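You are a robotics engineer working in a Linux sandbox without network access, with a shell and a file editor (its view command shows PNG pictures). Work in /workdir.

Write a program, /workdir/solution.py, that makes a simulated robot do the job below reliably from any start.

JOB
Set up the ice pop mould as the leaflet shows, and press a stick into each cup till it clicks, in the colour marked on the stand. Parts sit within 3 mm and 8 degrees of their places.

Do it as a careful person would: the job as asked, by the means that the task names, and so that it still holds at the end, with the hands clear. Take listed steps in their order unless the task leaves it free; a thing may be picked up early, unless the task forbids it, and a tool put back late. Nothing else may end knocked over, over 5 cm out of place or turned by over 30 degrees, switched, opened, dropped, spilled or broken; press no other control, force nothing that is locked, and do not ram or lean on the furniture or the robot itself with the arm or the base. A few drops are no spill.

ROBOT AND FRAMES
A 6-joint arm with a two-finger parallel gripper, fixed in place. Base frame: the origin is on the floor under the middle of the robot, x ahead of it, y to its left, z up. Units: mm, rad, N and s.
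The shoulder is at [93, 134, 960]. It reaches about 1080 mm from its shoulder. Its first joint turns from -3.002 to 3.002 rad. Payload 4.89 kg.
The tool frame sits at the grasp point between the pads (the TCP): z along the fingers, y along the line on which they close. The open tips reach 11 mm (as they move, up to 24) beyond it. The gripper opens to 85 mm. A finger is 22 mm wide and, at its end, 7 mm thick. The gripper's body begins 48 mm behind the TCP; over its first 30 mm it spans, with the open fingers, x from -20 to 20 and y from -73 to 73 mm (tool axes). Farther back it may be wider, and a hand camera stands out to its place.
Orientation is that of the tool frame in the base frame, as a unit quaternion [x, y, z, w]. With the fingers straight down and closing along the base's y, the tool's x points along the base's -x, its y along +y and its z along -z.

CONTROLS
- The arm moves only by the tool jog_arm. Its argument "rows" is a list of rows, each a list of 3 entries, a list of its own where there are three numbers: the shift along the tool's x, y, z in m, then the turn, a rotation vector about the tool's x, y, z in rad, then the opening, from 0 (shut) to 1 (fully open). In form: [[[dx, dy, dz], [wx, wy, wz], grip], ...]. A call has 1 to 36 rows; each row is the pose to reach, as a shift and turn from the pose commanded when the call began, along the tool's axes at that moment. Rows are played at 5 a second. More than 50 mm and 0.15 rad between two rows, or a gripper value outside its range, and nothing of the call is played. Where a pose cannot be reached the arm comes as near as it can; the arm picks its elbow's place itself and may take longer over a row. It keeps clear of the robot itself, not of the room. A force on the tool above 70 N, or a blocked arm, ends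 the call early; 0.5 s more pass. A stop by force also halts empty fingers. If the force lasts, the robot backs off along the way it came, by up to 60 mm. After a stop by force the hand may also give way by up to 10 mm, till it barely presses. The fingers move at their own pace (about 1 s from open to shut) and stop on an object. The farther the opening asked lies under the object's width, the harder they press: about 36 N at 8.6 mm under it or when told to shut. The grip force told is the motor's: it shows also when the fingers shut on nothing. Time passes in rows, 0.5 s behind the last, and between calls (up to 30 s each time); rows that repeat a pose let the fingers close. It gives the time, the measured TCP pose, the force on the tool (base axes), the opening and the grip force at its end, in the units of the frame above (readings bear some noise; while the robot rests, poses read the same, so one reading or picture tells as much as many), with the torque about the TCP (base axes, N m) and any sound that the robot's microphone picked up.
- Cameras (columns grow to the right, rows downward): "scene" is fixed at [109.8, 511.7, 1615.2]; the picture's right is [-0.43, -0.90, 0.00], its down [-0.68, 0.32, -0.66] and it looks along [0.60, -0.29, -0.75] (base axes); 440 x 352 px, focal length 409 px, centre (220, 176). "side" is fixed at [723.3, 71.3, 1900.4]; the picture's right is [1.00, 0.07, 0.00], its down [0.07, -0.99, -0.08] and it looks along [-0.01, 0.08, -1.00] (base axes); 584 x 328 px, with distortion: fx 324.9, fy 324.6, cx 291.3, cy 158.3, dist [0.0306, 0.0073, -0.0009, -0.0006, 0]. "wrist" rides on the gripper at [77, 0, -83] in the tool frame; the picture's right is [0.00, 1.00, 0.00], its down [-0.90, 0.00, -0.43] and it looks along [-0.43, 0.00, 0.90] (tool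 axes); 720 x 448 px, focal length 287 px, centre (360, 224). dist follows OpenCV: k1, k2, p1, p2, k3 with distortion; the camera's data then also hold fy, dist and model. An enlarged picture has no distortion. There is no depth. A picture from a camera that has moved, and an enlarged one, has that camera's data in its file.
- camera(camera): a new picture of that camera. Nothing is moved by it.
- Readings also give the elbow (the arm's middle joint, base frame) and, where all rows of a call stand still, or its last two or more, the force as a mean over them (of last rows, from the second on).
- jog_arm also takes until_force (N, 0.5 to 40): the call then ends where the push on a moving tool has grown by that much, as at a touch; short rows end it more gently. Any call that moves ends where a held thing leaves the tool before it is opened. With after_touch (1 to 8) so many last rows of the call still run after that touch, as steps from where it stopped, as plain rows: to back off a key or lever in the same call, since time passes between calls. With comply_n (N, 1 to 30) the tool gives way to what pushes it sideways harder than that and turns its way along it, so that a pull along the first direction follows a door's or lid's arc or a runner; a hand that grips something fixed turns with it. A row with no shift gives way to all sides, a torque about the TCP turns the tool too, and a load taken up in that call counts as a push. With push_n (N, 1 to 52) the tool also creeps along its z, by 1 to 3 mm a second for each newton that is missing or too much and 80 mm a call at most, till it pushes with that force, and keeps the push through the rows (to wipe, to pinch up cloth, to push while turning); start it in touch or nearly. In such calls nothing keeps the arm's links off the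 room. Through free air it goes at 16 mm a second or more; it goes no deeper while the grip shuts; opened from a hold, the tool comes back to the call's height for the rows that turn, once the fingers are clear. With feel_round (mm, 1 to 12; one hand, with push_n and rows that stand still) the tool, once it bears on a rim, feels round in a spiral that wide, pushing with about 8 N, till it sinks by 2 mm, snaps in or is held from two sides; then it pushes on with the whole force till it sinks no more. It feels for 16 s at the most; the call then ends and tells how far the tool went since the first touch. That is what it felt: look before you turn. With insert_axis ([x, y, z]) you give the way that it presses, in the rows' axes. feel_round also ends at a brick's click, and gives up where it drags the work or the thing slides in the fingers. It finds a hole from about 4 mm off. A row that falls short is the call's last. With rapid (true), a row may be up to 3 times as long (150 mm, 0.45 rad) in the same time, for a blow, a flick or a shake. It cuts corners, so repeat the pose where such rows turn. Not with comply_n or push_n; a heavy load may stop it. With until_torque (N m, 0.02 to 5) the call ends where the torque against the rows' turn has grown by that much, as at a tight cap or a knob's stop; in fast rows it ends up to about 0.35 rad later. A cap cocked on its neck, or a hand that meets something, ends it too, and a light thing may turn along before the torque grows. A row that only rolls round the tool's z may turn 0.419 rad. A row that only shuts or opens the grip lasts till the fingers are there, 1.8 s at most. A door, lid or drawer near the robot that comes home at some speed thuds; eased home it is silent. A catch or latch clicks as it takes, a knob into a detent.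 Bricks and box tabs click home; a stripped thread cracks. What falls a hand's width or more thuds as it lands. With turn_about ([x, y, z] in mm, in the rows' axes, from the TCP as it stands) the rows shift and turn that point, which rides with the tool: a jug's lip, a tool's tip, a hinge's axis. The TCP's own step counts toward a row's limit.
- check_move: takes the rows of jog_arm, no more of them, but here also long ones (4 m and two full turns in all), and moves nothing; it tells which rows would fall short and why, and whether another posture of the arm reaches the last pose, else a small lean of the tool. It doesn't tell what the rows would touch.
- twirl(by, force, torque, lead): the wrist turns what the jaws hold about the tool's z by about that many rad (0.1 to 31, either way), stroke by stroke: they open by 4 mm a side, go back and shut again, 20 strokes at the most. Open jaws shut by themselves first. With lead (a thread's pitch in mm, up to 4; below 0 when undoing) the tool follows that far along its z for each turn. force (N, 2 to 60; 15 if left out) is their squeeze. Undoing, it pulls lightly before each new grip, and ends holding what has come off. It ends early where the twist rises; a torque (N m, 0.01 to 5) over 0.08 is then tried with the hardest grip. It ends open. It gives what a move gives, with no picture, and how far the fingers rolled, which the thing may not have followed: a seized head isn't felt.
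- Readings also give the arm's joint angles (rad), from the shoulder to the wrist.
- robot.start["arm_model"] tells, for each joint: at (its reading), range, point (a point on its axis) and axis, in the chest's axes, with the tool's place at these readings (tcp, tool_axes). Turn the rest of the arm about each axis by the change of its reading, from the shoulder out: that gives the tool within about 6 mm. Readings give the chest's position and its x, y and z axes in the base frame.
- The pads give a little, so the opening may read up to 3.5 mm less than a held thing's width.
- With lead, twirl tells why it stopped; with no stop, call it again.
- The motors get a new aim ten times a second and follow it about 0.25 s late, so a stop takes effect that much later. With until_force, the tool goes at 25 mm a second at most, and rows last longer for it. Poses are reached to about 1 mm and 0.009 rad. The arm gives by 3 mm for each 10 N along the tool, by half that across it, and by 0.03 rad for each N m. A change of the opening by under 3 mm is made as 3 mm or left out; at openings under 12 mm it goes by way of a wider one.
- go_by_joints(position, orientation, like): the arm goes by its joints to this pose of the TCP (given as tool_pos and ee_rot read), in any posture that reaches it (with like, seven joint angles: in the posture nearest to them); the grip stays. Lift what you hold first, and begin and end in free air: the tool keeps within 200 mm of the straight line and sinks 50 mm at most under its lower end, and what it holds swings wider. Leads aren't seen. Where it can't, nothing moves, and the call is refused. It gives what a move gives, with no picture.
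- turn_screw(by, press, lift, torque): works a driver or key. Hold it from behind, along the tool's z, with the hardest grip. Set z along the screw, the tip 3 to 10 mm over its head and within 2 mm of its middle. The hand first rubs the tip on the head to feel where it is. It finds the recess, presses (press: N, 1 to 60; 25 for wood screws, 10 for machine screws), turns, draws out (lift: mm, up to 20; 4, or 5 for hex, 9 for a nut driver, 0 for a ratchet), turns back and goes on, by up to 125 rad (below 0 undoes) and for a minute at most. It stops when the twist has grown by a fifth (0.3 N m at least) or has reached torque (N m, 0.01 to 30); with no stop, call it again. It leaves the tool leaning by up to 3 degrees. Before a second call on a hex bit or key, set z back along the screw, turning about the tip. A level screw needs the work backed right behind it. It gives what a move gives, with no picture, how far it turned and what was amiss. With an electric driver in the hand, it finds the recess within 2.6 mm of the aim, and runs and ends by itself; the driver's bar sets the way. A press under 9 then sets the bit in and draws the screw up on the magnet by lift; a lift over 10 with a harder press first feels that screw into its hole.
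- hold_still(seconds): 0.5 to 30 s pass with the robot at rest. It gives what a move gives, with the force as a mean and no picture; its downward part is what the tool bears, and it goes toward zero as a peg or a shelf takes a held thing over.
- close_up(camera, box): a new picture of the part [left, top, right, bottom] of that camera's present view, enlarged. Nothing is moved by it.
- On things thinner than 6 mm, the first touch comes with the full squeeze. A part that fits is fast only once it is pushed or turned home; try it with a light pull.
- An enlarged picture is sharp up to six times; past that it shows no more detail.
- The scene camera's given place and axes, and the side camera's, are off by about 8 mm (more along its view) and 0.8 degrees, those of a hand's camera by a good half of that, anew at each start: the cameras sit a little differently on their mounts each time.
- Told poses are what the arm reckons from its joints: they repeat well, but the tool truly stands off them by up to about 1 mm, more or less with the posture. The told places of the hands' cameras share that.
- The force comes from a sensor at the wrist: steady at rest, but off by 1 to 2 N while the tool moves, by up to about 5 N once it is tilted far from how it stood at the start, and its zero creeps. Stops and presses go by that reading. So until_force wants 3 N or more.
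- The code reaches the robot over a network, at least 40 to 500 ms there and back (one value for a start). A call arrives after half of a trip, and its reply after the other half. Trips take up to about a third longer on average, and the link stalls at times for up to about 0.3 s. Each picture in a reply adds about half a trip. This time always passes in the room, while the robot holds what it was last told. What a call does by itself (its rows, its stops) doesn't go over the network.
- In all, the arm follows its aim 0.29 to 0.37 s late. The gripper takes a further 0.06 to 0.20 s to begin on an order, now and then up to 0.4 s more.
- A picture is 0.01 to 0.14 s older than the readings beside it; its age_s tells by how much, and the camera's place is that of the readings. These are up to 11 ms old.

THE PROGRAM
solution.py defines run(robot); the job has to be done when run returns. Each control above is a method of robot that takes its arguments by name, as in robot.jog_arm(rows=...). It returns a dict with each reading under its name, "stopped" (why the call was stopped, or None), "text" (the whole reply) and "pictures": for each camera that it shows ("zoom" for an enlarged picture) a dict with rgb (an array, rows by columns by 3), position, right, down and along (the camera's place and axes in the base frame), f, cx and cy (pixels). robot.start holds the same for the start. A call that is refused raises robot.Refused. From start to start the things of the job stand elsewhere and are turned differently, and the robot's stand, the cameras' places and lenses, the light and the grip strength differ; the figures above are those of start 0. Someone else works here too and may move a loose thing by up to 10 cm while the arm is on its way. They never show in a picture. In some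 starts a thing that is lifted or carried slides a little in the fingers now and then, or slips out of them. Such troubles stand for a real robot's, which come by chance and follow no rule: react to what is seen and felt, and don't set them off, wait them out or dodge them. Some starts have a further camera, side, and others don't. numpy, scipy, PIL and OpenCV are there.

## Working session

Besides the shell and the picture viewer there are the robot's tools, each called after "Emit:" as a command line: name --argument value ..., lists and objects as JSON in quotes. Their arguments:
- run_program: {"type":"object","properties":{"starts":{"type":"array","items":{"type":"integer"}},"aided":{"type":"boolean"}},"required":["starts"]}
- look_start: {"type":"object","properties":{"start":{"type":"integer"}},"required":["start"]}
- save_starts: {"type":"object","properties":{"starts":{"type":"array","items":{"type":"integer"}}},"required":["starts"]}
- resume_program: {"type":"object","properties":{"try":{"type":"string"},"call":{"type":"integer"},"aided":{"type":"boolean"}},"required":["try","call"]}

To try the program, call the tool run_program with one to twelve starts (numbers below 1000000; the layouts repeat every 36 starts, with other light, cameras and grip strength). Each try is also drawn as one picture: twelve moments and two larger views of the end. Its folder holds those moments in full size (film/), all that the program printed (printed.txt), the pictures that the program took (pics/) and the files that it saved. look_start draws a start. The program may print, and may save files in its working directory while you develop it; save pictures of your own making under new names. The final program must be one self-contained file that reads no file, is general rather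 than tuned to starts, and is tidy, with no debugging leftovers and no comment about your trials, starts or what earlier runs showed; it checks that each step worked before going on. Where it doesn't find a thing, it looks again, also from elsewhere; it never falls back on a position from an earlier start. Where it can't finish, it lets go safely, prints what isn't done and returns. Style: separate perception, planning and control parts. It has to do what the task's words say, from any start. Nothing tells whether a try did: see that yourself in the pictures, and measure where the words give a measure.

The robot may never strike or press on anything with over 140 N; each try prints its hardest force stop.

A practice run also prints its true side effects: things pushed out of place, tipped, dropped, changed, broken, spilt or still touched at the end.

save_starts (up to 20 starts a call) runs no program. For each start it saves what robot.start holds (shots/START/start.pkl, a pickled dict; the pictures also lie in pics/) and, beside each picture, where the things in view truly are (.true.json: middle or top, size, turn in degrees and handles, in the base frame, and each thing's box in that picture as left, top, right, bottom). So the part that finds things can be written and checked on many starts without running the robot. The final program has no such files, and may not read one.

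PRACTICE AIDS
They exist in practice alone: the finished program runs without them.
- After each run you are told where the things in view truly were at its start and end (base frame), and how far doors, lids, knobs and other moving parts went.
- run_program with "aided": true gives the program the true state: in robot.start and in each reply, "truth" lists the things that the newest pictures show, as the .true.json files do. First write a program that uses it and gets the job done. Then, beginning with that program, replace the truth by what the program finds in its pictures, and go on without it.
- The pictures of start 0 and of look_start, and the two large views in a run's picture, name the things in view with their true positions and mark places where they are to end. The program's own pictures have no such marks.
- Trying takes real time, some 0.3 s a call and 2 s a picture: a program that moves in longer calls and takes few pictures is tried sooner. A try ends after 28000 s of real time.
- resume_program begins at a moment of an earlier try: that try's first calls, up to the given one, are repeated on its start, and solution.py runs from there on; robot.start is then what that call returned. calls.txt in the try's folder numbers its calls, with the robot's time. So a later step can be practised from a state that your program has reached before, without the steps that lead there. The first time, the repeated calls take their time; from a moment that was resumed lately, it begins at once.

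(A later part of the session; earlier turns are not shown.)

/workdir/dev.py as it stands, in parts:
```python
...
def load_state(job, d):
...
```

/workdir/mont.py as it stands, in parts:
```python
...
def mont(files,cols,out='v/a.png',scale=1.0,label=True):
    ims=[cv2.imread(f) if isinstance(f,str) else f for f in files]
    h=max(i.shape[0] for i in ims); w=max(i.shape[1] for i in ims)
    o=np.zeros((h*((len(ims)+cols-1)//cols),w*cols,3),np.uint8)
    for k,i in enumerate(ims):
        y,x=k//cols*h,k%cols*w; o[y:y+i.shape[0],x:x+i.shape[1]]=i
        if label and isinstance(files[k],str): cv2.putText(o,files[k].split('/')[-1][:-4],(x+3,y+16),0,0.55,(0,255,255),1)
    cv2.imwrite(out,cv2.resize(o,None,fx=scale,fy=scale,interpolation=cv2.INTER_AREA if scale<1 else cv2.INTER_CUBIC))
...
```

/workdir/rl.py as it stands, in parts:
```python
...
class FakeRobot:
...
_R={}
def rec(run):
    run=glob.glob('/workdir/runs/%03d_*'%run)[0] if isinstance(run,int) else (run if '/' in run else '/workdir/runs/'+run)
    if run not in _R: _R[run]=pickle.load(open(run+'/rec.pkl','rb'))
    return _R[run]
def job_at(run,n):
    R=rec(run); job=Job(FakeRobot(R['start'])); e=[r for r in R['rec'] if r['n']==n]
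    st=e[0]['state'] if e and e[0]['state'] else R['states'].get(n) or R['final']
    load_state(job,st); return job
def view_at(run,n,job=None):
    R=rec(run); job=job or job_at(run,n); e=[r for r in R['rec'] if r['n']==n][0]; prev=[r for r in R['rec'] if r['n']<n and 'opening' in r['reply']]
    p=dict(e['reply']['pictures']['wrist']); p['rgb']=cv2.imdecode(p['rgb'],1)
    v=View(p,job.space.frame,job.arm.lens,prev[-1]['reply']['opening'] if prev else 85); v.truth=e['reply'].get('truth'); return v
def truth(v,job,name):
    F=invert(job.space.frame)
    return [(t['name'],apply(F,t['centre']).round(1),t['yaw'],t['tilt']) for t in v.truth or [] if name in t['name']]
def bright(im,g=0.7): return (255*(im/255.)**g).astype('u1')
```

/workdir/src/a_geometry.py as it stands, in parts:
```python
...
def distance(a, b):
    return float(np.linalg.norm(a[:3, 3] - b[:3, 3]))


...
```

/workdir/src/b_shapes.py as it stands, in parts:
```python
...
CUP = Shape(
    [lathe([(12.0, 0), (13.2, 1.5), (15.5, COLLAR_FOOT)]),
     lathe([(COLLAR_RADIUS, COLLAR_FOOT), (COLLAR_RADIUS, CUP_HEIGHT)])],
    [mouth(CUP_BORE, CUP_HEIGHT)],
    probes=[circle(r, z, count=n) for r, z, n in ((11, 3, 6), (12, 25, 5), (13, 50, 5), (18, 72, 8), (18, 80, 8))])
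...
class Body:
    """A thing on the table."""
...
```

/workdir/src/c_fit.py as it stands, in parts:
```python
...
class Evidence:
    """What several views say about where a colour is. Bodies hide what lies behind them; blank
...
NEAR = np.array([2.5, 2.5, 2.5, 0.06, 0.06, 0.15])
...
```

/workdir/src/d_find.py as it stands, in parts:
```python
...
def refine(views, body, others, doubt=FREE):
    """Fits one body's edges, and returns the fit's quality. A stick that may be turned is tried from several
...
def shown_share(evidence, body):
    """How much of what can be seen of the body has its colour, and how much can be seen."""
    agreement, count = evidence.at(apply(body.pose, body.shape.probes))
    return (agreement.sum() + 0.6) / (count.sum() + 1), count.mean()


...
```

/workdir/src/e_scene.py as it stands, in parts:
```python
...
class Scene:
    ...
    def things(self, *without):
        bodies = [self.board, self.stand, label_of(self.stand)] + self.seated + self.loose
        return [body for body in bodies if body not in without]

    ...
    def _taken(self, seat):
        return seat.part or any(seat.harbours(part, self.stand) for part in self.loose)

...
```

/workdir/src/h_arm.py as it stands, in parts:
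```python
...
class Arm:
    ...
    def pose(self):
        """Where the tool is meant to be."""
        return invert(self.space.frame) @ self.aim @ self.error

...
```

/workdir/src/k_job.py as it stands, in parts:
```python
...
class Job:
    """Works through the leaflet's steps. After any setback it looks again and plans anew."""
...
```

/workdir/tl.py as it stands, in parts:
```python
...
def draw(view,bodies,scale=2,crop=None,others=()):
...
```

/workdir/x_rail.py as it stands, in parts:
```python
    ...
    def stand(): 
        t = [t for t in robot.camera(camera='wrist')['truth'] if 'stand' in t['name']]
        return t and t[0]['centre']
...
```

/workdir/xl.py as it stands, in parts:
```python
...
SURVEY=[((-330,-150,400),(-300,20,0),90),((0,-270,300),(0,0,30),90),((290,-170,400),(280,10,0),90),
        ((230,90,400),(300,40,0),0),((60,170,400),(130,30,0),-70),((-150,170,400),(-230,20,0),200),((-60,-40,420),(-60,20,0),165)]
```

```bash
cd /workdir && grep -n -E "SURVEY|SETBACK|ADVANCE|DROP|NO MOVE|confirm False|^\[(184|234|265)\]" runs/041_start18/dev.log | cut -c1-190 | sed -n 6,90p; echo; grep -n -E "SURVEY|SETBACK|ADVANCE|DROP|NO MOVE|confirm False" runs/041_start23/dev.log | cut -c1-190 | sed -n 6,90p
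```

```text
92:[89] ADVANCE back right cup t 213.2 cpu 56 | cup white [-359.8 -126.     1.2] yaw -125.8 tilt 0.4 head 79 -> ToSeat  cost 0.4+2.2 w 39/54 slant 0 lean 0/0
101:[99] DROP back right cup row 15 [-104.7  107.8  132.9]
102:[99] SETBACK DROPPED
104:[121]    confirm False cup white [-360.2 -126.3   40.6] yaw -125.9 tilt 0.3 head 111 moved [0. 0. 0. 0. 0. 0.] edges 0.04/549 share 0.08/3.59
105:[121]    confirm False cup white [-360.2 -126.3   40.6] yaw -125.9 tilt 0.3 head 111 moved [0. 0. 0. 0. 0. 0.] edges 0.06/555 share 0.12/3.50
106:[121] SURVEY 10 views; marks ['red', 'yellow', 'green'] seated 4 loose 10 board [0.1 0.1] yaw -0.1
117:[121] ADVANCE back right cup t 297.6 cpu 77 | cup white [-141.5  124.6    9.5] yaw 132.2 tilt 0.2 head 126 -> ToSeat  cost 0.4+2.1 w 39/54 slant 0 lean 0/0
135:[137] ADVANCE front left cup t 346.0 cpu 82 | cup white [-384.6   48.2    0.8] yaw 76.0 tilt 0.1 head 23 -> ToSeat  cost 0.4+2.1 w 39/54 slant 0 lean 0/0
153:[153] ADVANCE front middle cup t 381.0 cpu 88 | cup white [-387.7  -20.7    1. ] yaw -101.4 tilt 0.2 head -5 -> ToSeat  cost 0.4+2.1 w 39/54 slant 0 lean 0/0
161:[162] DROP front middle cup row 21 [  0.3 -31.7 108.5]
162:[162] SETBACK DROPPED
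163:[184]    mould True [0.3 0.1 9.4] yaw 0.05
164:[184]    confirm False cup white [-388.   -20.9   40.1] yaw -101.3 tilt 0.3 head 133 moved [0. 0. 0. 0. 0. 0.] edges 0.01/632 share 0.00/3.97
165:[184]    confirm False cup white [-388.   -20.9   40.1] yaw -101.3 tilt 0.3 head 133 moved [0. 0. 0. 0. 0. 0.] edges 0.03/326 share 0.00/4.00
166:[184] SURVEY 10 views; marks ['red', 'yellow', 'green'] seated 6 loose 7 board [-0.1  0. ] yaw -0.1
167:[184]       stick red [239.7 -10.7  71.5] yaw 23.6 tilt 0.8 head -67
168:[184]       stick red [ 273.3 -127.8   20.3] yaw 126.3 tilt 107.2 head 120
169:[184]       stick yellow [  81.  -119.3   20.6] yaw -9.3 tilt 107.0 head -18
170:[184]       stick yellow [ 159.1 -104.3   20.5] yaw 36.0 tilt 103.2 head 107
171:[184]       stick green [314.8   1.6  77.4] yaw 166.7 tilt 2.3 head -83
172:[184]       stick green [396.1  57.   18.9] yaw 8.6 tilt 104.8 head 46
173:[184]       cup white [ 54.2 110.2   9.3] yaw -93.6 tilt 0.2 head 134
174:[184] ADVANCE front middle cup t 464.6 cpu 110 | cup white [ 54.2 110.2   9.3] yaw -93.6 tilt 0.2 head 134 -> ToSeat  cost 0.5+2.6 w 39/54 slant 10 lean 10/10
201:[212] SETBACK the cup does not go into its place
203:[213] SETBACK the move was cut short
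204:[234]    mould True [0.  0.3 9.3] yaw -0.06
205:[234]    confirm False cup white [ 0.  32.3 23.3] yaw -0.1 tilt 0.1 head 93 moved [0. 0. 0. 0. 0. 0.] edges 0.52/683 share 0.97/3.25
206:[234]    confirm False cup white [ -1.2 -30.9 111.8] yaw -119.9 tilt 0.4 head 0 moved [0. 0. 0. 0. 0. 0.] edges 0.10/885 share 0.37/5.88
207:[234] SURVEY 10 views; marks ['red', 'yellow', 'green'] seated 6 loose 7 board [-0. -0.] yaw -0.0
208:[234]       stick red [239.6 -10.7  71.8] yaw 21.5 tilt 1.0 head -87
209:[234]       stick red [ 273.3 -127.8   20.2] yaw 123.1 tilt 107.1 head 121
210:[234]       stick yellow [  81.  -119.4   20.5] yaw -11.6 tilt 107.4 head -18
211:[234]       stick yellow [ 158.9 -104.2   20.4] yaw 37.8 tilt 103.4 head 107
212:[234]       stick green [314.9   1.9  76.7] yaw 171.3 tilt 2.1 head -77
213:[234]       stick green [396.4  56.9  19. ] yaw 9.2 tilt 104.3 head 46
214:[234]       cup white [-27.9 -38.3 120.9] yaw 157.8 tilt 90.6 head 68
215:[234] ADVANCE front right cup t 585.3 cpu 134 | cup white [-27.9 -38.3 120.9] yaw 157.8 tilt 90.6 head 68 -> ToSeat  cost 3.8+5.8 w 39/54 slant 70 lean 21/70
233:[250] NO MOVE
236:[272] SURVEY 10 views; marks ['red', 'yellow', 'green'] seated 7 loose 6 board [ 0.1 -0.1] yaw -0.0
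243:[272] NO MOVE
245:[293] SURVEY 10 views; marks ['red', 'yellow', 'green'] seated 7 loose 6 board [0.  0.1] yaw -0.1
252:[293] NO MOVE
254:[315] SURVEY 10 views; marks ['red', 'yellow', 'green'] seated 7 loose 6 board [0.1 0.2] yaw -0.1
261:[315] NO MOVE
262:[315] ADVANCE back left stick t 882.2 cpu 227 | stick red [239.5 -10.6  72.1] yaw 22.0 tilt 0.9 head -56 -> ToSeat  cost 0.5+0.6 w 12/26 slant 0 lean 1/0
269:[324] DROP back left stick row 9 [  1.1  35.6 186.5]
270:[324] SETBACK DROPPED
272:[343]    confirm False cup white [56.4 31.9 23.5] yaw -0.2 tilt 0.1 head 155 moved [0. 0. 0. 0. 0. 0.] edges 0.43/587 share 0.33/2.81
273:[343]    confirm False stick red [239.6 -10.3 141. ] yaw 18.7 tilt 1.1 head -46 moved [0. 0. 0. 0. 0. 0.] edges 0.11/636 share 0.00/4.77
274:[343]    confirm False stick red [239.6 -10.3 141. ] yaw 18.7 tilt 1.1 head -46 moved [0. 0. 0. 0. 0. 0.] edges 0.12/523 share 0.00/4.71
275:[343] SURVEY 9 views; marks ['red', 'yellow', 'green'] seated 6 loose 8 board [ 0.1 -0.2] yaw -0.0
284:[343] ADVANCE back right cup t 977.4 cpu 267 | cup white [ 56.  -32.4  75. ] yaw -61.1 tilt 0.8 head 109 -> ToParking  cost 0.4+1.9 w 39/54 slant 0 lean 1/0
292:[353] SETBACK the move was cut short
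294:[374]    confirm False cup white [ 59.5 -25.  118.4] yaw -61.0 tilt 3.5 head -124 moved [0. 0. 0. 0. 0. 0.] edges 0.28/859 share 0.69/5.50
295:[374]    confirm False cup white [ 59.5 -25.  118.4] yaw -61.0 tilt 3.5 head -124 moved [0. 0. 0. 0. 0. 0.] edges 0.30/818 share 0.68/5.59
296:[374]    confirm False cup white [-393.9  430.4  102.1] yaw -64.3 tilt 144.9 head -101 moved [0. 0. 0. 0. 0. 0.] edges 0.37/447 share 0.91/2.50
297:[374]    confirm False cup white [-393.9  430.4  102.1] yaw -64.3 tilt 144.9 head -101 moved [0. 0. 0. 0. 0. 0.] edges 0.42/418 share 0.88/2.50
298:[374] SURVEY 10 views; marks ['red', 'yellow', 'green'] seated 6 loose 6 board [ 0. -0.] yaw -0.0
305:[374] NO MOVE
306:[374] ADVANCE SLIDE [-48.   0.   0.] hold (190, 25.5, 71.0) lean 0 op 54

77:[84] DROP back left cup row 5 [-148.1   39.9  102.3]
78:[84] SETBACK DROPPED
81:[106]    confirm False cup white [-240.4  -53.9   49.6] yaw -32.0 tilt 0.1 head 28 moved [0. 0. 0. 0. 0. 0.] edges 0.05/913 share 0.13/5.81
82:[106]    confirm False cup white [-240.4  -53.9   49.6] yaw -32.0 tilt 0.1 head 28 moved [0. 0. 0. 0. 0. 0.] edges 0.27/760 share 0.11/5.81
83:[106] SURVEY 10 views; marks ['red', 'yellow', 'green'] seated 2 loose 12 board [-0.1 -0. ] yaw 0.0
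96:[106] ADVANCE back left cup t 266.7 cpu 64 | cup white [-166.4   21.3    9.3] yaw -158.2 tilt 0.1 head -131 -> ToSeat  cost 0.4+2.1 w 39/54 slant 0 lean 0/0
114:[122] ADVANCE back middle cup t 311.8 cpu 69 | cup white [-158.3 -128.4    0.3] yaw -98.9 tilt 0.2 head -90 -> ToSeat  cost 0.4+2.2 w 39/54 slant 0 lean 0/0
132:[138] ADVANCE back right cup t 347.9 cpu 75 | cup white [-273.2 -137.7    0.4] yaw -118.9 tilt 0.1 head -158 -> ToSeat  cost 0.4+2.4 w 39/54 slant 0 lean 0/0
150:[154] ADVANCE front left cup t 384.1 cpu 81 | cup white [-317.4  -20.4    9.4] yaw 98.6 tilt 0.2 head -95 -> ToSeat  cost 0.4+2.1 w 39/54 slant 0 lean 0/0
158:[163] DROP front left cup row 11 [-112.    -0.7  132.9]
159:[163] SETBACK DROPPED
162:[183]    confirm False cup white [-317.4  -21.4   48.6] yaw 98.6 tilt 0.3 head 131 moved [0. 0. 0. 0. 0. 0.] edges 0.01/659 share 0.00/4.22
163:[183]    confirm False cup white [-317.4  -21.4   48.6] yaw 98.6 tilt 0.3 head 131 moved [0. 0. 0. 0. 0. 0.] edges 0.23/339 share 0.00/4.28
164:[183] SURVEY 9 views; marks ['red', 'yellow', 'green'] seated 5 loose 9 board [-0.1 -0.1] yaw 0.0
174:[183] ADVANCE front left cup t 454.2 cpu 97 | cup white [-153.5   22.1    9.6] yaw 58.1 tilt 0.3 head 176 -> ToSeat  cost 0.4+2.0 w 39/54 slant 0 lean 0/0
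192:[199] ADVANCE front middle cup t 497.9 cpu 102 | cup white [-406.5   -3.3    0.3] yaw 24.0 tilt 0.2 head -66 -> ToSeat  cost 0.4+2.1 w 39/54 slant 0 lean 0/0
198:[206] SETBACK a cup did not come up
200:[229] SURVEY 10 views; marks ['red', 'yellow', 'green'] seated 6 loose 8 board [0. 0.] yaw 0.0
209:[229] ADVANCE front middle cup t 567.8 cpu 114 | cup white [-406.5   -3.9    0.5] yaw 24.0 tilt 0.1 head -35 -> ToSeat  cost 0.4+2.1 w 39/54 slant 0 lean 0/0
216:[238] DROP front middle cup row 15 [-72.3  26.3 132.9]
217:[238] SETBACK DROPPED
220:[260]    confirm False cup white [-406.4   -4.1   39.7] yaw 24.3 tilt 0.2 head -52 moved [0. 0. 0. 0. 0. 0.] edges 0.00/629 share 0.00/4.09
221:[260]    confirm False cup white [-406.4   -4.1   39.7] yaw 24.3 tilt 0.2 head -52 moved [0. 0. 0. 0. 0. 0.] edges 0.06/547 share 0.00/4.16
222:[260] SURVEY 10 views; marks ['red', 'yellow', 'green'] seated 6 loose 8 board [-0.1 -0.2] yaw 0.0
231:[260] ADVANCE front right cup t 654.2 cpu 126 | cup white [-103.9   51.8   93.8] yaw -32.2 tilt 0.2 head -129 -> ToSeat  cost 0.4+2.1 w 39/54 slant 0 lean 0/0
```

```bash
cd /workdir && cat > t40.py <<'EOF'
exec(open('/workdir/cl.py').read())
import re
def surveys(run):
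    out=[]
    for l in open(f'/workdir/runs/{run}/dev.log'):
        m=re.match(r'\[(\d+)\] SURVEY (\d+) views',l)
        if m: out.append((int(m[1]),int(m[2])))
    return out
def survey_views(run,n,k,job):
    R=rec(run); cams=[r['n'] for r in R['rec'] if r['name']=='camera' and r['n']<=n][-k:]
    return [view_at(run,c,job) for c in cams],cams
if __name__=='__main__':
  for run in sys.argv[1:]:
    for n,k in surveys(run)[1:]:
        R=rec(run)
        later=[s for s in sorted(R['states']) if s>=n]
        if not later or later[0]!=n: continue
        job=Job(FakeRobot(R['start'])); load_state(job,R['states'][n]); sc=job.scene
        views,_=survey_views(run,n,k,job)
        row=[]
        for seat in sc.seats:
            if seat.kind!='cup' or not seat.supports[0].part: continue
            if any(seat in o.supports and sc._taken(o) for o in sc.seats): continue
            t=Body('cup',CUP,sc.stand.pose@seat.place,'white'); others=sc.things(seat.part); p0=t.pose
            e,c=refine(views,t,others,NEAR); s,sg=shown_share(Evidence(views,'white',others),t)
            row.append('%s %.2f/%d s%.2f d%.1f'%('FULL' if seat.part else 'empt',e,c,s,distance(p0,t.pose)))
        print(run,n,' | '.join(row),flush=True)
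    _R.clear()
EOF
OMP_NUM_THREADS=1 python3 t40.py 041_start15 041_start16 041_start17 041_start19 041_start20 041_start24
```

```text
041_start15 85 empt 0.18/659 s0.27 d3.3 | empt 0.18/732 s0.26 d4.1 | empt 0.12/825 s0.20 d2.4 | empt 0.18/617 s0.32 d3.3 | empt 0.14/679 s0.26 d2.3 | empt 0.17/712 s0.19 d1.3
041_start15 130 FULL 0.92/574 s0.96 d0.3 | empt 0.14/611 s0.16 d2.8 | empt 0.12/705 s0.17 d2.2 | empt 0.18/653 s0.19 d3.6 | empt 0.18/630 s0.18 d3.2 | empt 0.14/648 s0.11 d1.0
041_start15 177 FULL 0.93/671 s0.98 d0.4 | FULL 0.93/701 s0.99 d0.3 | empt 0.15/816 s0.21 d3.7 | empt 0.18/718 s0.30 d3.3 | empt 0.19/743 s0.29 d3.6 | empt 0.17/765 s0.19 d1.6
041_start15 241 FULL 0.91/585 s0.96 d0.6 | FULL 0.90/529 s0.97 d0.2 | FULL 0.91/674 s0.97 d0.8 | FULL 0.91/570 s0.98 d0.4 | empt 0.15/599 s0.27 d1.6 | empt 0.17/645 s0.25 d2.4
041_start15 278 FULL 0.93/576 s0.98 d0.5 | FULL 0.93/599 s0.98 d0.2 | FULL 0.91/685 s0.99 d0.5 | FULL 0.92/702 s0.98 d0.3 | empt 0.19/645 s0.26 d3.4 | empt 0.16/645 s0.20 d2.1
041_start15 309 FULL 0.91/653 s0.98 d0.4 | FULL 0.92/731 s0.98 d0.1 | FULL 0.92/809 s0.98 d0.7 | FULL 0.92/707 s0.97 d0.1 | empt 0.19/731 s0.30 d3.3 | empt 0.15/733 s0.19 d0.8
041_start15 376 FULL 0.93/565 s0.96 d0.5 | FULL 0.90/593 s0.96 d0.4 | FULL 0.91/680 s0.96 d0.6 | FULL 0.91/636 s0.96 d0.5 | FULL 0.91/629 s0.97 d0.3 | FULL 0.90/616 s0.98 d0.5
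041_start15 442 FULL 0.94/779 s0.97 d1.1 | FULL 0.93/614 s0.99 d0.5 | FULL 0.93/658 s1.00 d0.6 | FULL 0.93/695 s0.97 d0.4
041_start15 520 FULL 0.92/692 s0.95 d0.3 | FULL 0.89/600 s0.96 d0.6 | FULL 0.90/534 s0.98 d0.6
041_start16 120 FULL 0.88/697 s0.96 d0.5 | FULL 0.86/834 s0.95 d1.8 | empt 0.15/853 s0.23 d2.2 | empt 0.13/778 s0.18 d0.6 | empt 0.15/878 s0.22 d0.9 | empt 0.14/852 s0.24 d1.6
041_start16 164 FULL 0.87/465 s0.98 d0.5 | FULL 0.89/591 s0.98 d1.4 | FULL 0.86/588 s0.96 d1.0 | empt 0.14/690 s0.21 d3.8 | empt 0.14/673 s0.23 d3.6 | empt 0.15/632 s0.10 d2.5
041_start16 228 FULL 0.88/694 s0.94 d0.2 | FULL 0.88/843 s0.96 d1.2 | FULL 0.87/840 s0.97 d0.8 | FULL 0.89/724 s0.97 d0.3 | FULL 0.87/915 s0.96 d0.7 | empt 0.16/850 s0.25 d3.6
041_start16 281 FULL 0.91/574 s0.96 d0.3 | FULL 0.89/692 s0.95 d1.2 | FULL 0.87/711 s0.96 d0.9 | FULL 0.85/799 s0.96 d0.3 | FULL 0.88/818 s0.95 d1.0 | FULL 0.87/732 s0.96 d0.6
041_start16 311 FULL 0.90/490 s0.97 d0.8 | FULL 0.90/560 s0.99 d0.9 | FULL 0.89/670 s0.99 d0.4 | FULL 0.88/630 s0.98 d0.6 | FULL 0.90/593 s0.99 d1.0 | FULL 0.87/619 s0.97 d0.4
041_start17 88 empt 0.15/678 s0.21 d3.8 | empt 0.16/826 s0.16 d1.7 | empt 0.16/815 s0.18 d2.1 | empt 0.14/818 s0.27 d2.9 | empt 0.15/872 s0.29 d3.9 | empt 0.14/819 s0.24 d3.5
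041_start17 182 FULL 0.93/483 s0.97 d0.6 | FULL 0.92/569 s0.97 d0.5 | FULL 0.91/676 s0.97 d0.6 | FULL 0.92/532 s0.97 d0.3 | empt 0.18/626 s0.24 d3.1 | empt 0.17/709 s0.22 d3.7
041_start17 229 FULL 0.92/717 s0.95 d0.6 | FULL 0.92/817 s0.95 d0.3 | FULL 0.91/809 s0.97 d0.4 | FULL 0.91/787 s0.97 d0.3 | FULL 0.90/908 s0.96 d0.6 | empt 0.15/871 s0.27 d3.7
041_start17 276 FULL 0.93/687 s0.93 d0.6 | FULL 0.92/788 s0.93 d0.5 | FULL 0.91/794 s0.95 d0.2 | FULL 0.92/792 s0.96 d0.5 | FULL 0.91/849 s0.95 d0.7 | empt 0.19/763 s0.27 d3.2
041_start17 314 FULL 0.92/482 s0.97 d0.5 | FULL 0.93/574 s0.97 d0.6 | FULL 0.91/717 s0.96 d0.6 | FULL 0.91/511 s0.97 d0.5 | FULL 0.91/617 s0.97 d0.5 | FULL 0.91/754 s0.97 d0.4
041_start17 418 FULL 0.92/755 s0.99 d0.7 | FULL 0.90/833 s0.97 d0.7 | FULL 0.89/842 s0.97 d0.6
041_start19 91 empt 0.11/717 s0.27 d3.1 | empt 0.13/884 s0.22 d2.7 | empt 0.15/873 s0.23 d2.4
041_start19 135 empt 0.12/585 s0.19 d2.3 | empt 0.17/694 s0.23 d4.0 | empt 0.18/710 s0.18 d2.2 | empt 0.19/635 s0.22 d3.7 | empt 0.20/729 s0.22 d3.7 | empt 0.21/724 s0.19 d3.7
041_start19 185 FULL 0.94/587 s0.95 d0.7 | empt 0.17/687 s0.17 d4.4 | empt 0.15/722 s0.12 d2.2 | empt 0.13/664 s0.22 d2.4 | empt 0.15/816 s0.26 d3.3 | empt 0.15/896 s0.22 d3.7
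041_start19 258 FULL 0.94/639 s0.94 d0.6 | FULL 0.93/805 s0.97 d0.8 | FULL 0.92/868 s0.96 d0.3 | FULL 0.93/808 s0.97 d0.6 | empt 0.18/860 s0.28 d3.3 | empt 0.19/853 s0.28 d3.0
041_start19 289 FULL 0.91/573 s0.96 d0.2 | FULL 0.91/694 s0.98 d0.4 | FULL 0.90/869 s0.98 d0.3 | FULL 0.90/631 s0.97 d1.0 | empt 0.22/740 s0.25 d3.5 | empt 0.19/924 s0.25 d3.0
041_start19 342 FULL 0.93/656 s0.97 d0.8 | FULL 0.92/818 s0.98 d0.8 | FULL 0.90/832 s0.95 d0.3 | FULL 0.93/817 s0.97 d0.6 | empt 0.16/872 s0.27 d2.3 | FULL 0.91/921 s0.94 d0.5
041_start19 379 FULL 0.91/534 s0.98 d0.2 | FULL 0.88/653 s0.97 d0.5 | FULL 0.89/764 s0.96 d0.3 | FULL 0.91/637 s0.96 d0.7 | FULL 0.91/708 s0.98 d0.5 | FULL 0.86/714 s0.96 d0.4
041_start19 410 FULL 0.95/415 s0.95 d0.3 | FULL 0.95/461 s0.95 d0.2 | FULL 0.92/547 s0.98 d0.2 | FULL 0.95/524 s0.98 d0.7 | FULL 0.93/641 s0.98 d0.4 | FULL 0.93/633 s0.97 d0.5
041_start19 476 FULL 0.93/612 s0.96 d0.4 | FULL 0.91/641 s0.94 d0.3 | FULL 0.92/684 s0.97 d0.7 | FULL 0.93/766 s0.97 d0.5 | FULL 0.92/766 s0.95 d0.3
041_start19 554 FULL 0.91/570 s0.95 d0.6 | FULL 0.94/696 s0.97 d0.5 | FULL 0.91/693 s0.95 d0.3 | FULL 0.91/606 s0.98 d0.5
041_start19 602 FULL 0.90/607 s0.96 d1.1 | FULL 0.91/730 s0.99 d0.6 | FULL 0.91/729 s0.98 d0.5 | FULL 0.92/580 s0.97 d0.5
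041_start19 726 FULL 0.92/609 s0.98 d0.9 | FULL 0.92/557 s0.99 d0.7
041_start19 806 FULL 0.91/643 s0.98 d0.8
041_start20 136 FULL 0.93/578 s0.98 d0.4 | FULL 0.91/562 s0.97 d0.2 | FULL 0.93/599 s0.97 d0.4 | empt 0.14/642 s0.26 d1.5 | empt 0.19/563 s0.26 d2.6 | empt 0.16/531 s0.26 d1.7
041_start20 183 FULL 0.94/561 s0.98 d0.2 | FULL 0.93/519 s0.98 d0.7 | FULL 0.93/566 s0.97 d0.1 | FULL 0.93/646 s0.97 d0.3 | empt 0.18/633 s0.25 d3.2 | empt 0.17/623 s0.23 d2.7
041_start20 236 FULL 0.91/507 s0.94 d0.6 | FULL 0.92/539 s0.94 d0.6 | FULL 0.92/586 s0.98 d0.7 | FULL 0.91/668 s0.95 d0.3 | FULL 0.92/691 s0.96 d0.5 | FULL 0.90/619 s0.97 d0.6
041_start20 285 FULL 0.92/649 s0.95 d0.6 | FULL 0.94/685 s0.95 d0.5 | FULL 0.94/760 s0.95 d0.4 | FULL 0.93/706 s0.96 d0.6 | FULL 0.92/611 s0.95 d0.5
041_start20 303 FULL 0.93/399 s0.93 d0.7 | FULL 0.92/352 s0.96 d0.5 | FULL 0.92/556 s0.96 d0.4 | FULL 0.92/500 s0.96 d0.3 | FULL 0.91/449 s0.99 d0.3
041_start20 335 FULL 0.92/574 s0.94 d0.5 | FULL 0.92/555 s0.95 d0.6 | FULL 0.92/659 s0.96 d0.2 | FULL 0.92/591 s0.96 d0.4 | FULL 0.91/529 s0.92 d0.5
041_start20 477 FULL 0.94/555 s0.97 d0.2 | FULL 0.92/501 s0.95 d0.2
041_start20 563 FULL 0.92/633 s0.98 d0.6
041_start24 90 empt 0.17/582 s0.16 d4.2 | empt 0.15/792 s0.22 d3.1 | empt 0.13/807 s0.17 d3.3 | empt 0.14/699 s0.31 d3.3 | empt 0.17/741 s0.31 d4.2 | empt 0.17/778 s0.24 d2.6
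041_start24 168 FULL 0.92/614 s0.95 d0.4 | FULL 0.90/673 s0.95 d0.5 | FULL 0.91/730 s0.98 d0.3 | empt 0.18/601 s0.21 d3.7 | empt 0.21/719 s0.22 d4.3 | empt 0.17/798 s0.21 d3.2
041_start24 265 FULL 0.89/721 s0.93 d0.1 | FULL 0.90/782 s0.96 d0.4 | FULL 0.90/787 s0.97 d0.6 | FULL 0.91/701 s0.95 d0.2 | FULL 0.89/817 s0.94 d0.7 | empt 0.18/922 s0.21 d3.5
041_start24 298 FULL 0.92/570 s0.94 d0.4 | FULL 0.91/658 s0.96 d0.6 | FULL 0.90/545 s0.96 d0.1 | FULL 0.92/599 s0.98 d0.2 | FULL 0.89/667 s0.97 d0.6 | empt 0.16/702 s0.24 d2.6
```

```bash
cd /workdir && grep -n -E "SURVEY|SETBACK|ADVANCE|DROP|NO MOVE|confirm False|\]       cup" runs/041_start24/dev.log | cut -c1-170 | sed -n 1,90p; cat > t41.py <<'EOF'
exec(open('/workdir/t40.py').read().split("if __name__")[0])
run='041_start24'; n=244
job=job_at(run,n); views,cams=survey_views(run,n,10,job); sc=job.scene
for v in views: print(truth(v,job,'cup'))
ims=[draw(v,sc.things(),1) for v in views]
cv2.imwrite('v/a.png',mont([bright(i) for i in ims],3))
EOF
cat mont.py; OMP_NUM_THREADS=1 python3 t41.py | cut -c1-400
```

```text
5:[25] SURVEY 10 views; marks ['red', 'yellow', 'green'] seated 0 loose 14 board [-0. -0.] yaw 0.0
14:[25]       cup white [-397.2   -0.9    0.9] yaw -3.6 tilt 0.1 head 85
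15:[25]       cup white [-376.2   85.2    0.8] yaw -61.2 tilt 0.1 head 58
16:[25]       cup white [-334.7 -122.     1.1] yaw -145.4 tilt 0.2 head 129
17:[25]       cup white [ 25.9 115.4   9.6] yaw -15.6 tilt 0.1 head 104
18:[25]       cup white [-170.2   25.2    9.7] yaw -166.1 tilt 0.1 head 69
19:[25]       cup white [-234.5 -115.     0.9] yaw 167.4 tilt 0.4 head 158
20:[25] ADVANCE back rail t 62.1 cpu 33 | rail blue [-225.3  101.3   26.5] yaw 0.0 tilt 0.0 head 26 -> ToSeat  cost 0.4+0.6 w 44/58 slant 0 lean 0/0
38:[41] ADVANCE front rail t 123.9 cpu 36 | rail blue [225.  101.6  26. ] yaw 0.0 tilt 0.7 head -91 -> ToSeat  cost 7.1+3.5 w 44/58 slant 11 lean 11/10
57:[58] ADVANCE back left cup t 160.1 cpu 41 | cup white [-170.2   25.2    9.7] yaw -166.1 tilt 0.1 head 69 -> ToSeat  cost 0.4+2.1 w 39/54 slant 0 lean 0/0
64:[67] DROP back left cup row 6 [-64.1  33.1 111.1]
65:[67] SETBACK DROPPED
67:[90]    confirm False cup white [-170.7   25.3   50. ] yaw -166.0 tilt 0.1 head -43 moved [0. 0. 0. 0. 0. 0.] edges 0.00/813 share 0.00/5.16
68:[90]    confirm False cup white [-170.7   25.3   50. ] yaw -166.0 tilt 0.1 head -43 moved [0. 0. 0. 0. 0. 0.] edges 0.01/810 share 0.00/5.09
69:[90] SURVEY 10 views; marks ['red', 'yellow', 'green'] seated 2 loose 12 board [-0.2 -0. ] yaw 0.0
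76:[90]       cup white [-396.9   -1.5    1.4] yaw -3.6 tilt 0.4 head 73
77:[90]       cup white [-376.2   84.6    1.1] yaw -61.2 tilt 0.3 head 54
78:[90]       cup white [-334.4 -122.3    1.8] yaw -145.4 tilt 0.3 head 102
79:[90]       cup white [ 26.  114.9   9.7] yaw -15.6 tilt 0.3 head 124
80:[90]       cup white [-234.3 -115.2    1.3] yaw 167.4 tilt 0.4 head 160
81:[90]       cup white [-160.3  265.1   13.7] yaw -13.2 tilt 85.0 head -88
82:[90] ADVANCE back left cup t 236.7 cpu 58 | cup white [-234.3 -115.2    1.3] yaw 167.4 tilt 0.4 head 160 -> ToSeat  cost 0.4+2.2 w 39/54 slant 0 lean 0/0
100:[106] ADVANCE back middle cup t 284.1 cpu 63 | cup white [-334.4 -122.3    1.8] yaw -145.4 tilt 0.3 head 102 -> ToSeat  cost 0.4+2.2 w 39/54 slant 0 lean 0/0
118:[122] ADVANCE back right cup t 326.4 cpu 69 | cup white [-376.2   84.6    1.1] yaw -61.2 tilt 0.3 head 54 -> ToSeat  cost 0.4+2.2 w 39/54 slant 0 lean 0/0
136:[139] ADVANCE front left cup t 370.2 cpu 75 | cup white [-396.9   -1.5    1.4] yaw -3.6 tilt 0.4 head 73 -> ToSeat  cost 0.4+2.1 w 39/54 slant 0 lean 0/0
144:[149] DROP front left cup row 19 [-55.5 -32.2 108.7]
145:[149] SETBACK DROPPED
147:[168]    confirm False cup white [-397.    -0.9   40.9] yaw -3.6 tilt 0.4 head 154 moved [0. 0. 0. 0. 0. 0.] edges 0.00/534 share 0.01/3.66
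148:[168]    confirm False cup white [-397.    -0.9   40.9] yaw -3.6 tilt 0.4 head 154 moved [0. 0. 0. 0. 0. 0.] edges 0.00/523 share 0.01/3.72
149:[168] SURVEY 9 views; marks ['red', 'yellow', 'green'] seated 5 loose 9 board [-0.1 -0.2] yaw 0.0
156:[168]       cup white [ 26.  115.4   9.7] yaw -15.6 tilt 0.3 head -139
157:[168]       cup white [-160.2  265.    13.7] yaw -13.4 tilt 85.0 head -88
158:[168]       cup white [-388.9  460.3   81.4] yaw -102.1 tilt 142.3 head -106
159:[168] ADVANCE front left cup t 448.3 cpu 92 | cup white [ 26.  115.4   9.7] yaw -15.6 tilt 0.3 head -139 -> ToSeat  cost 0.6+2.6 w 39/54 slant 10 lean 10/10
177:[184] ADVANCE front middle cup t 494.5 cpu 96 | cup white [-160.2  265.    13.7] yaw -13.4 tilt 85.0 head -88 -> ToSeat  cost 2.0+4.2 w 39/54 slant 40 lean 45/40
195:[200] NO MOVE
197:[221] SURVEY 10 views; marks ['red', 'yellow', 'green'] seated 7 loose 7 board [-0.2  0.2] yaw -0.0
204:[221]       cup white [-389.7  459.9   81. ] yaw -102.2 tilt 144.0 head -107
205:[221] NO MOVE
207:[244]    confirm False cup white [-389.7  459.9   81. ] yaw -102.2 tilt 144.0 head -107 moved [0. 0. 0. 0. 0. 0.] edges 0.53/415 share 0.96/2.84
208:[244]    confirm False cup white [-389.7  459.9   81. ] yaw -102.2 tilt 144.0 head -107 moved [0. 0. 0. 0. 0. 0.] edges 0.53/415 share 0.93/2.88
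209:[244] SURVEY 10 views; marks ['red', 'yellow', 'green'] seated 7 loose 6 board [-0.3  0.2] yaw -0.0
216:[244] NO MOVE
218:[265] SURVEY 9 views; marks ['red', 'yellow', 'green'] seated 7 loose 6 board [-0.2 -0.2] yaw 0.0
225:[265] NO MOVE
226:[265] ADVANCE back left stick t 727.0 cpu 174 | stick red [241.  166.9  19.3] yaw 151.6 tilt 107.2 head -11 -> ToParking stem cost 3.8+2.8 w 7/24 slant 120 lean 30/13
233:[274] DROP back left stick row 15 [-180.9  122.    77.3]
234:[274] SETBACK DROPPED
236:[298]    confirm False stick red [241.8 166.6  59.6] yaw 97.8 tilt 103.3 head -14 moved [0. 0. 0. 0. 0. 0.] edges 0.00/1124 share 0.00/7.00
237:[298]    confirm False stick red [241.8 166.6  59.6] yaw 97.8 tilt 103.3 head -14 moved [0. 0. 0. 0. 0. 0.] edges 0.01/1126 share 0.00/7.00
238:[298] SURVEY 10 views; marks ['red', 'yellow', 'green'] seated 7 loose 6 board [-0.2 -0.1] yaw -0.0
245:[298] ADVANCE back left stick t 817.5 cpu 217 | stick red [-150.8  125.3   29.5] yaw 176.7 tilt 106.8 head -1 -> ToSeat  cost 8.8+3.1 w 12/20 slant 75 lean 32/75
265:[317] ADVANCE back middle stick t 891.1 cpu 220 | stick yellow [175.1  -7.8  71.9] yaw 109.0 tilt 0.4 head 82 -> ToSeat  cost 0.7+0.8 w 12/26 slant 7 lean 7/7
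287:[336] ADVANCE back right stick t 940.6 cpu 223 | stick green [239.6 -43.2  76.9] yaw 2.9 tilt 1.3 head -66 -> ToSeat  cost 0.6+0.7 w 12/26 slant 15 lean 15/15
307:[354] ADVANCE front left stick t 985.6 cpu 228 | stick red [330.8 -87.1  19.9] yaw 176.3 tilt 106.7 head 2 -> ToParking stem cost 3.9+3.0 w 9/24 slant 105 lean 43/2
321:[371] ADVANCE front left stick t 1039.7 cpu 232 | stick red [-400.    25.8   18.3] yaw -176.6 tilt 107.4 head -0 -> ToSeat  cost 3.3+2.4 w 12/40 slant 60 lean 47/60
341:[389] ADVANCE front middle stick t 1101.6 cpu 238 | stick yellow [ 179.9 -145.5   20.7] yaw 78.2 tilt 106.9 head -97 -> ToSeat  cost 3.7+1.9 w 12/40 slant 45 lean 62/
349:[398] DROP front middle stick row 18 [ 68.5 147.2 249. ]
350:[398] SETBACK DROPPED
353:[418]    confirm False stick yellow [ 179.8 -144.3   59.3] yaw 81.4 tilt 107.1 head -97 moved [0. 0. 0. 0. 0. 0.] edges 0.00/1096 share 0.00/6.86
354:[418]    confirm False stick yellow [ 179.8 -144.3   59.3] yaw 81.4 tilt 107.1 head -97 moved [0. 0. 0. 0. 0. 0.] edges 0.01/1076 share 0.00/6.86
355:[418] SURVEY 9 views; marks ['red', 'yellow', 'green'] seated 11 loose 2 board [-0.2  0.1] yaw -0.0
358:[418] NO MOVE
360:[439] SURVEY 10 views; marks ['red', 'yellow', 'green'] seated 11 loose 2 board [-0.1  0.2] yaw -0.0
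363:[439] NO MOVE
365:[462] SURVEY 10 views; marks ['red', 'yellow', 'green'] seated 11 loose 2 board [-0.1  0.1] yaw -0.0
368:[462] NO MOVE
import sys,cv2,numpy as np
def mont(files,cols,out='v/a.png',scale=1.0,label=True):
    ims=[cv2.imread(f) if isinstance(f,str) else f for f in files]
    h=max(i.shape[0] for i in ims); w=max(i.shape[1] for i in ims)
    o=np.zeros((h*((len(ims)+cols-1)//cols),w*cols,3),np.uint8)
    for k,i in enumerate(ims):
        y,x=k//cols*h,k%cols*w; o[y:y+i.shape[0],x:x+i.shape[1]]=i
        if label and isinstance(files[k],str): cv2.putText(o,files[k].split('/')[-1][:-4],(x+3,y+16),0,0.55,(0,255,255),1)
    cv2.imwrite(out,cv2.resize(o,None,fx=scale,fy=scale,interpolation=cv2.INTER_AREA if scale<1 else cv2.INTER_CUBIC))
if __name__=='__main__': mont(sys.argv[3:],int(sys.argv[1]),scale=float(sys.argv[2]))
[('mould cup', array([ 0.6, 32.5, 65.8]), -28.0, 0), ('mould cup', array([ 115.1, -149.9,   17.8]), 156.0, 85), ('mould cup', array([-54.6, -31.1,  65.8]), 109.0, 0), ('mould cup', array([-54.6,  32.6,  65.8]), -96.0, 0), ('mould cup', array([57.1, 33.9, 65.8]), -113.0, 0), ('mould cup', array([  2. , -31.1,  65.8]), -24.0, 0)]
[('mould cup', array([ 0.6, 32.5, 65.8]), -28.0, 0), ('mould cup', array([ 115.1, -149.9,   17.8]), 156.0, 85), ('mould cup', array([-54.6, -31.1,  65.8]), 109.0, 0), ('mould cup', array([-54.6,  32.6,  65.8]), -96.0, 0), ('mould cup', array([57.1, 33.9, 65.8]), -113.0, 0), ('mould cup', array([  2. , -31.1,  65.8]), -24.0, 0)]
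[('mould cup', array([ 0.6, 32.5, 65.8]), -28.0, 0), ('mould cup', array([ 115.1, -149.9,   17.8]), 156.0, 85), ('mould cup', array([-54.6, -31.1,  65.8]), 109.0, 0), ('mould cup', array([-54.6,  32.6,  65.8]), -96.0, 0), ('mould cup', array([57.1, 33.9, 65.8]), -113.0, 0), ('mould cup', array([  2. , -31.1,  65.8]), -24.0, 0)]
[('mould cup', array([ 0.6, 32.5, 65.8]), -28.0, 0), ('mould cup', array([ 115.1, -149.9,   17.8]), 156.0, 85), ('mould cup', array([-54.6, -31.1,  65.8]), 109.0, 0), ('mould cup', array([-54.6,  32.6,  65.8]), -96.0, 0), ('mould cup', array([57.1, 33.9, 65.8]), -113.0, 0), ('mould cup', array([  2. , -31.1,  65.8]), -24.0, 0)]
[('mould cup', array([ 0.6, 32.5, 65.8]), -28.0, 0), ('mould cup', array([ 115.1, -149.9,   17.8]), 156.0, 85), ('mould cup', array([-54.6, -31.1,  65.8]), 109.0, 0), ('mould cup', array([-54.6,  32.6,  65.8]), -96.0, 0), ('mould cup', array([57.1, 33.9, 65.8]), -113.0, 0), ('mould cup', array([  2. , -31.1,  65.8]), -24.0, 0)]
[('mould cup', array([ 0.6, 32.5, 65.8]), -28.0, 0), ('mould cup', array([ 115.1, -149.9,   17.8]), 156.0, 85), ('mould cup', array([-54.6, -31.1,  65.8]), 109.0, 0), ('mould cup', array([-54.6,  32.6,  65.8]), -96.0, 0), ('mould cup', array([57.1, 33.9, 65.8]), -113.0, 0), ('mould cup', array([  2. , -31.1,  65.8]), -24.0, 0)]
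[('mould cup', array([ 0.6, 32.5, 65.8]), -28.0, 0), ('mould cup', array([ 115.1, -149.9,   17.8]), 156.0, 85), ('mould cup', array([-54.6, -31.1,  65.8]), 109.0, 0), ('mould cup', array([-54.6,  32.6,  65.8]), -96.0, 0), ('mould cup', array([57.1, 33.9, 65.8]), -113.0, 0), ('mould cup', array([  2. , -31.1,  65.8]), -24.0, 0)]
[('mould cup', array([ 0.6, 32.5, 65.8]), -28.0, 0), ('mould cup', array([ 115.1, -149.9,   17.8]), 156.0, 85), ('mould cup', array([-54.6, -31.1,  65.8]), 109.0, 0), ('mould cup', array([-54.6,  32.6,  65.8]), -96.0, 0), ('mould cup', array([57.1, 33.9, 65.8]), -113.0, 0), ('mould cup', array([  2. , -31.1,  65.8]), -24.0, 0)]
[('mould cup', array([ 0.6, 32.5, 65.8]), -28.0, 0), ('mould cup', array([ 115.1, -149.9,   17.8]), 156.0, 85), ('mould cup', array([-54.6, -31.1,  65.8]), 109.0, 0), ('mould cup', array([-54.6,  32.6,  65.8]), -96.0, 0), ('mould cup', array([57.1, 33.9, 65.8]), -113.0, 0), ('mould cup', array([  2. , -31.1,  65.8]), -24.0, 0)]
[('mould cup', array([ 0.6, 32.5, 65.8]), -28.0, 0), ('mould cup', array([ 115.1, -149.9,   17.8]), 156.0, 85), ('mould cup', array([-54.6, -31.1,  65.8]), 109.0, 0), ('mould cup', array([-54.6,  32.6,  65.8]), -96.0, 0), ('mould cup', array([57.1, 33.9, 65.8]), -113.0, 0), ('mould cup', array([  2. , -31.1,  65.8]), -24.0, 0)]Traceback (most recent call last):
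  File "/workdir/t41.py", line 6, in <module>
    cv2.imwrite('v/a.png',mont([bright(i) for i in ims],3))
    ~~~~~~~~~~~^^^^^^^^^^^^^^^^^^^^^^^^^^^^^^^^^^^^^^^^^^^^
cv2.error: OpenCV(4.12.0) /io/opencv/modules/imgcodecs/src/loadsave.cpp:1146: error: (-215:Assertion failed) !_img.empty() in function 'imwrite'
```

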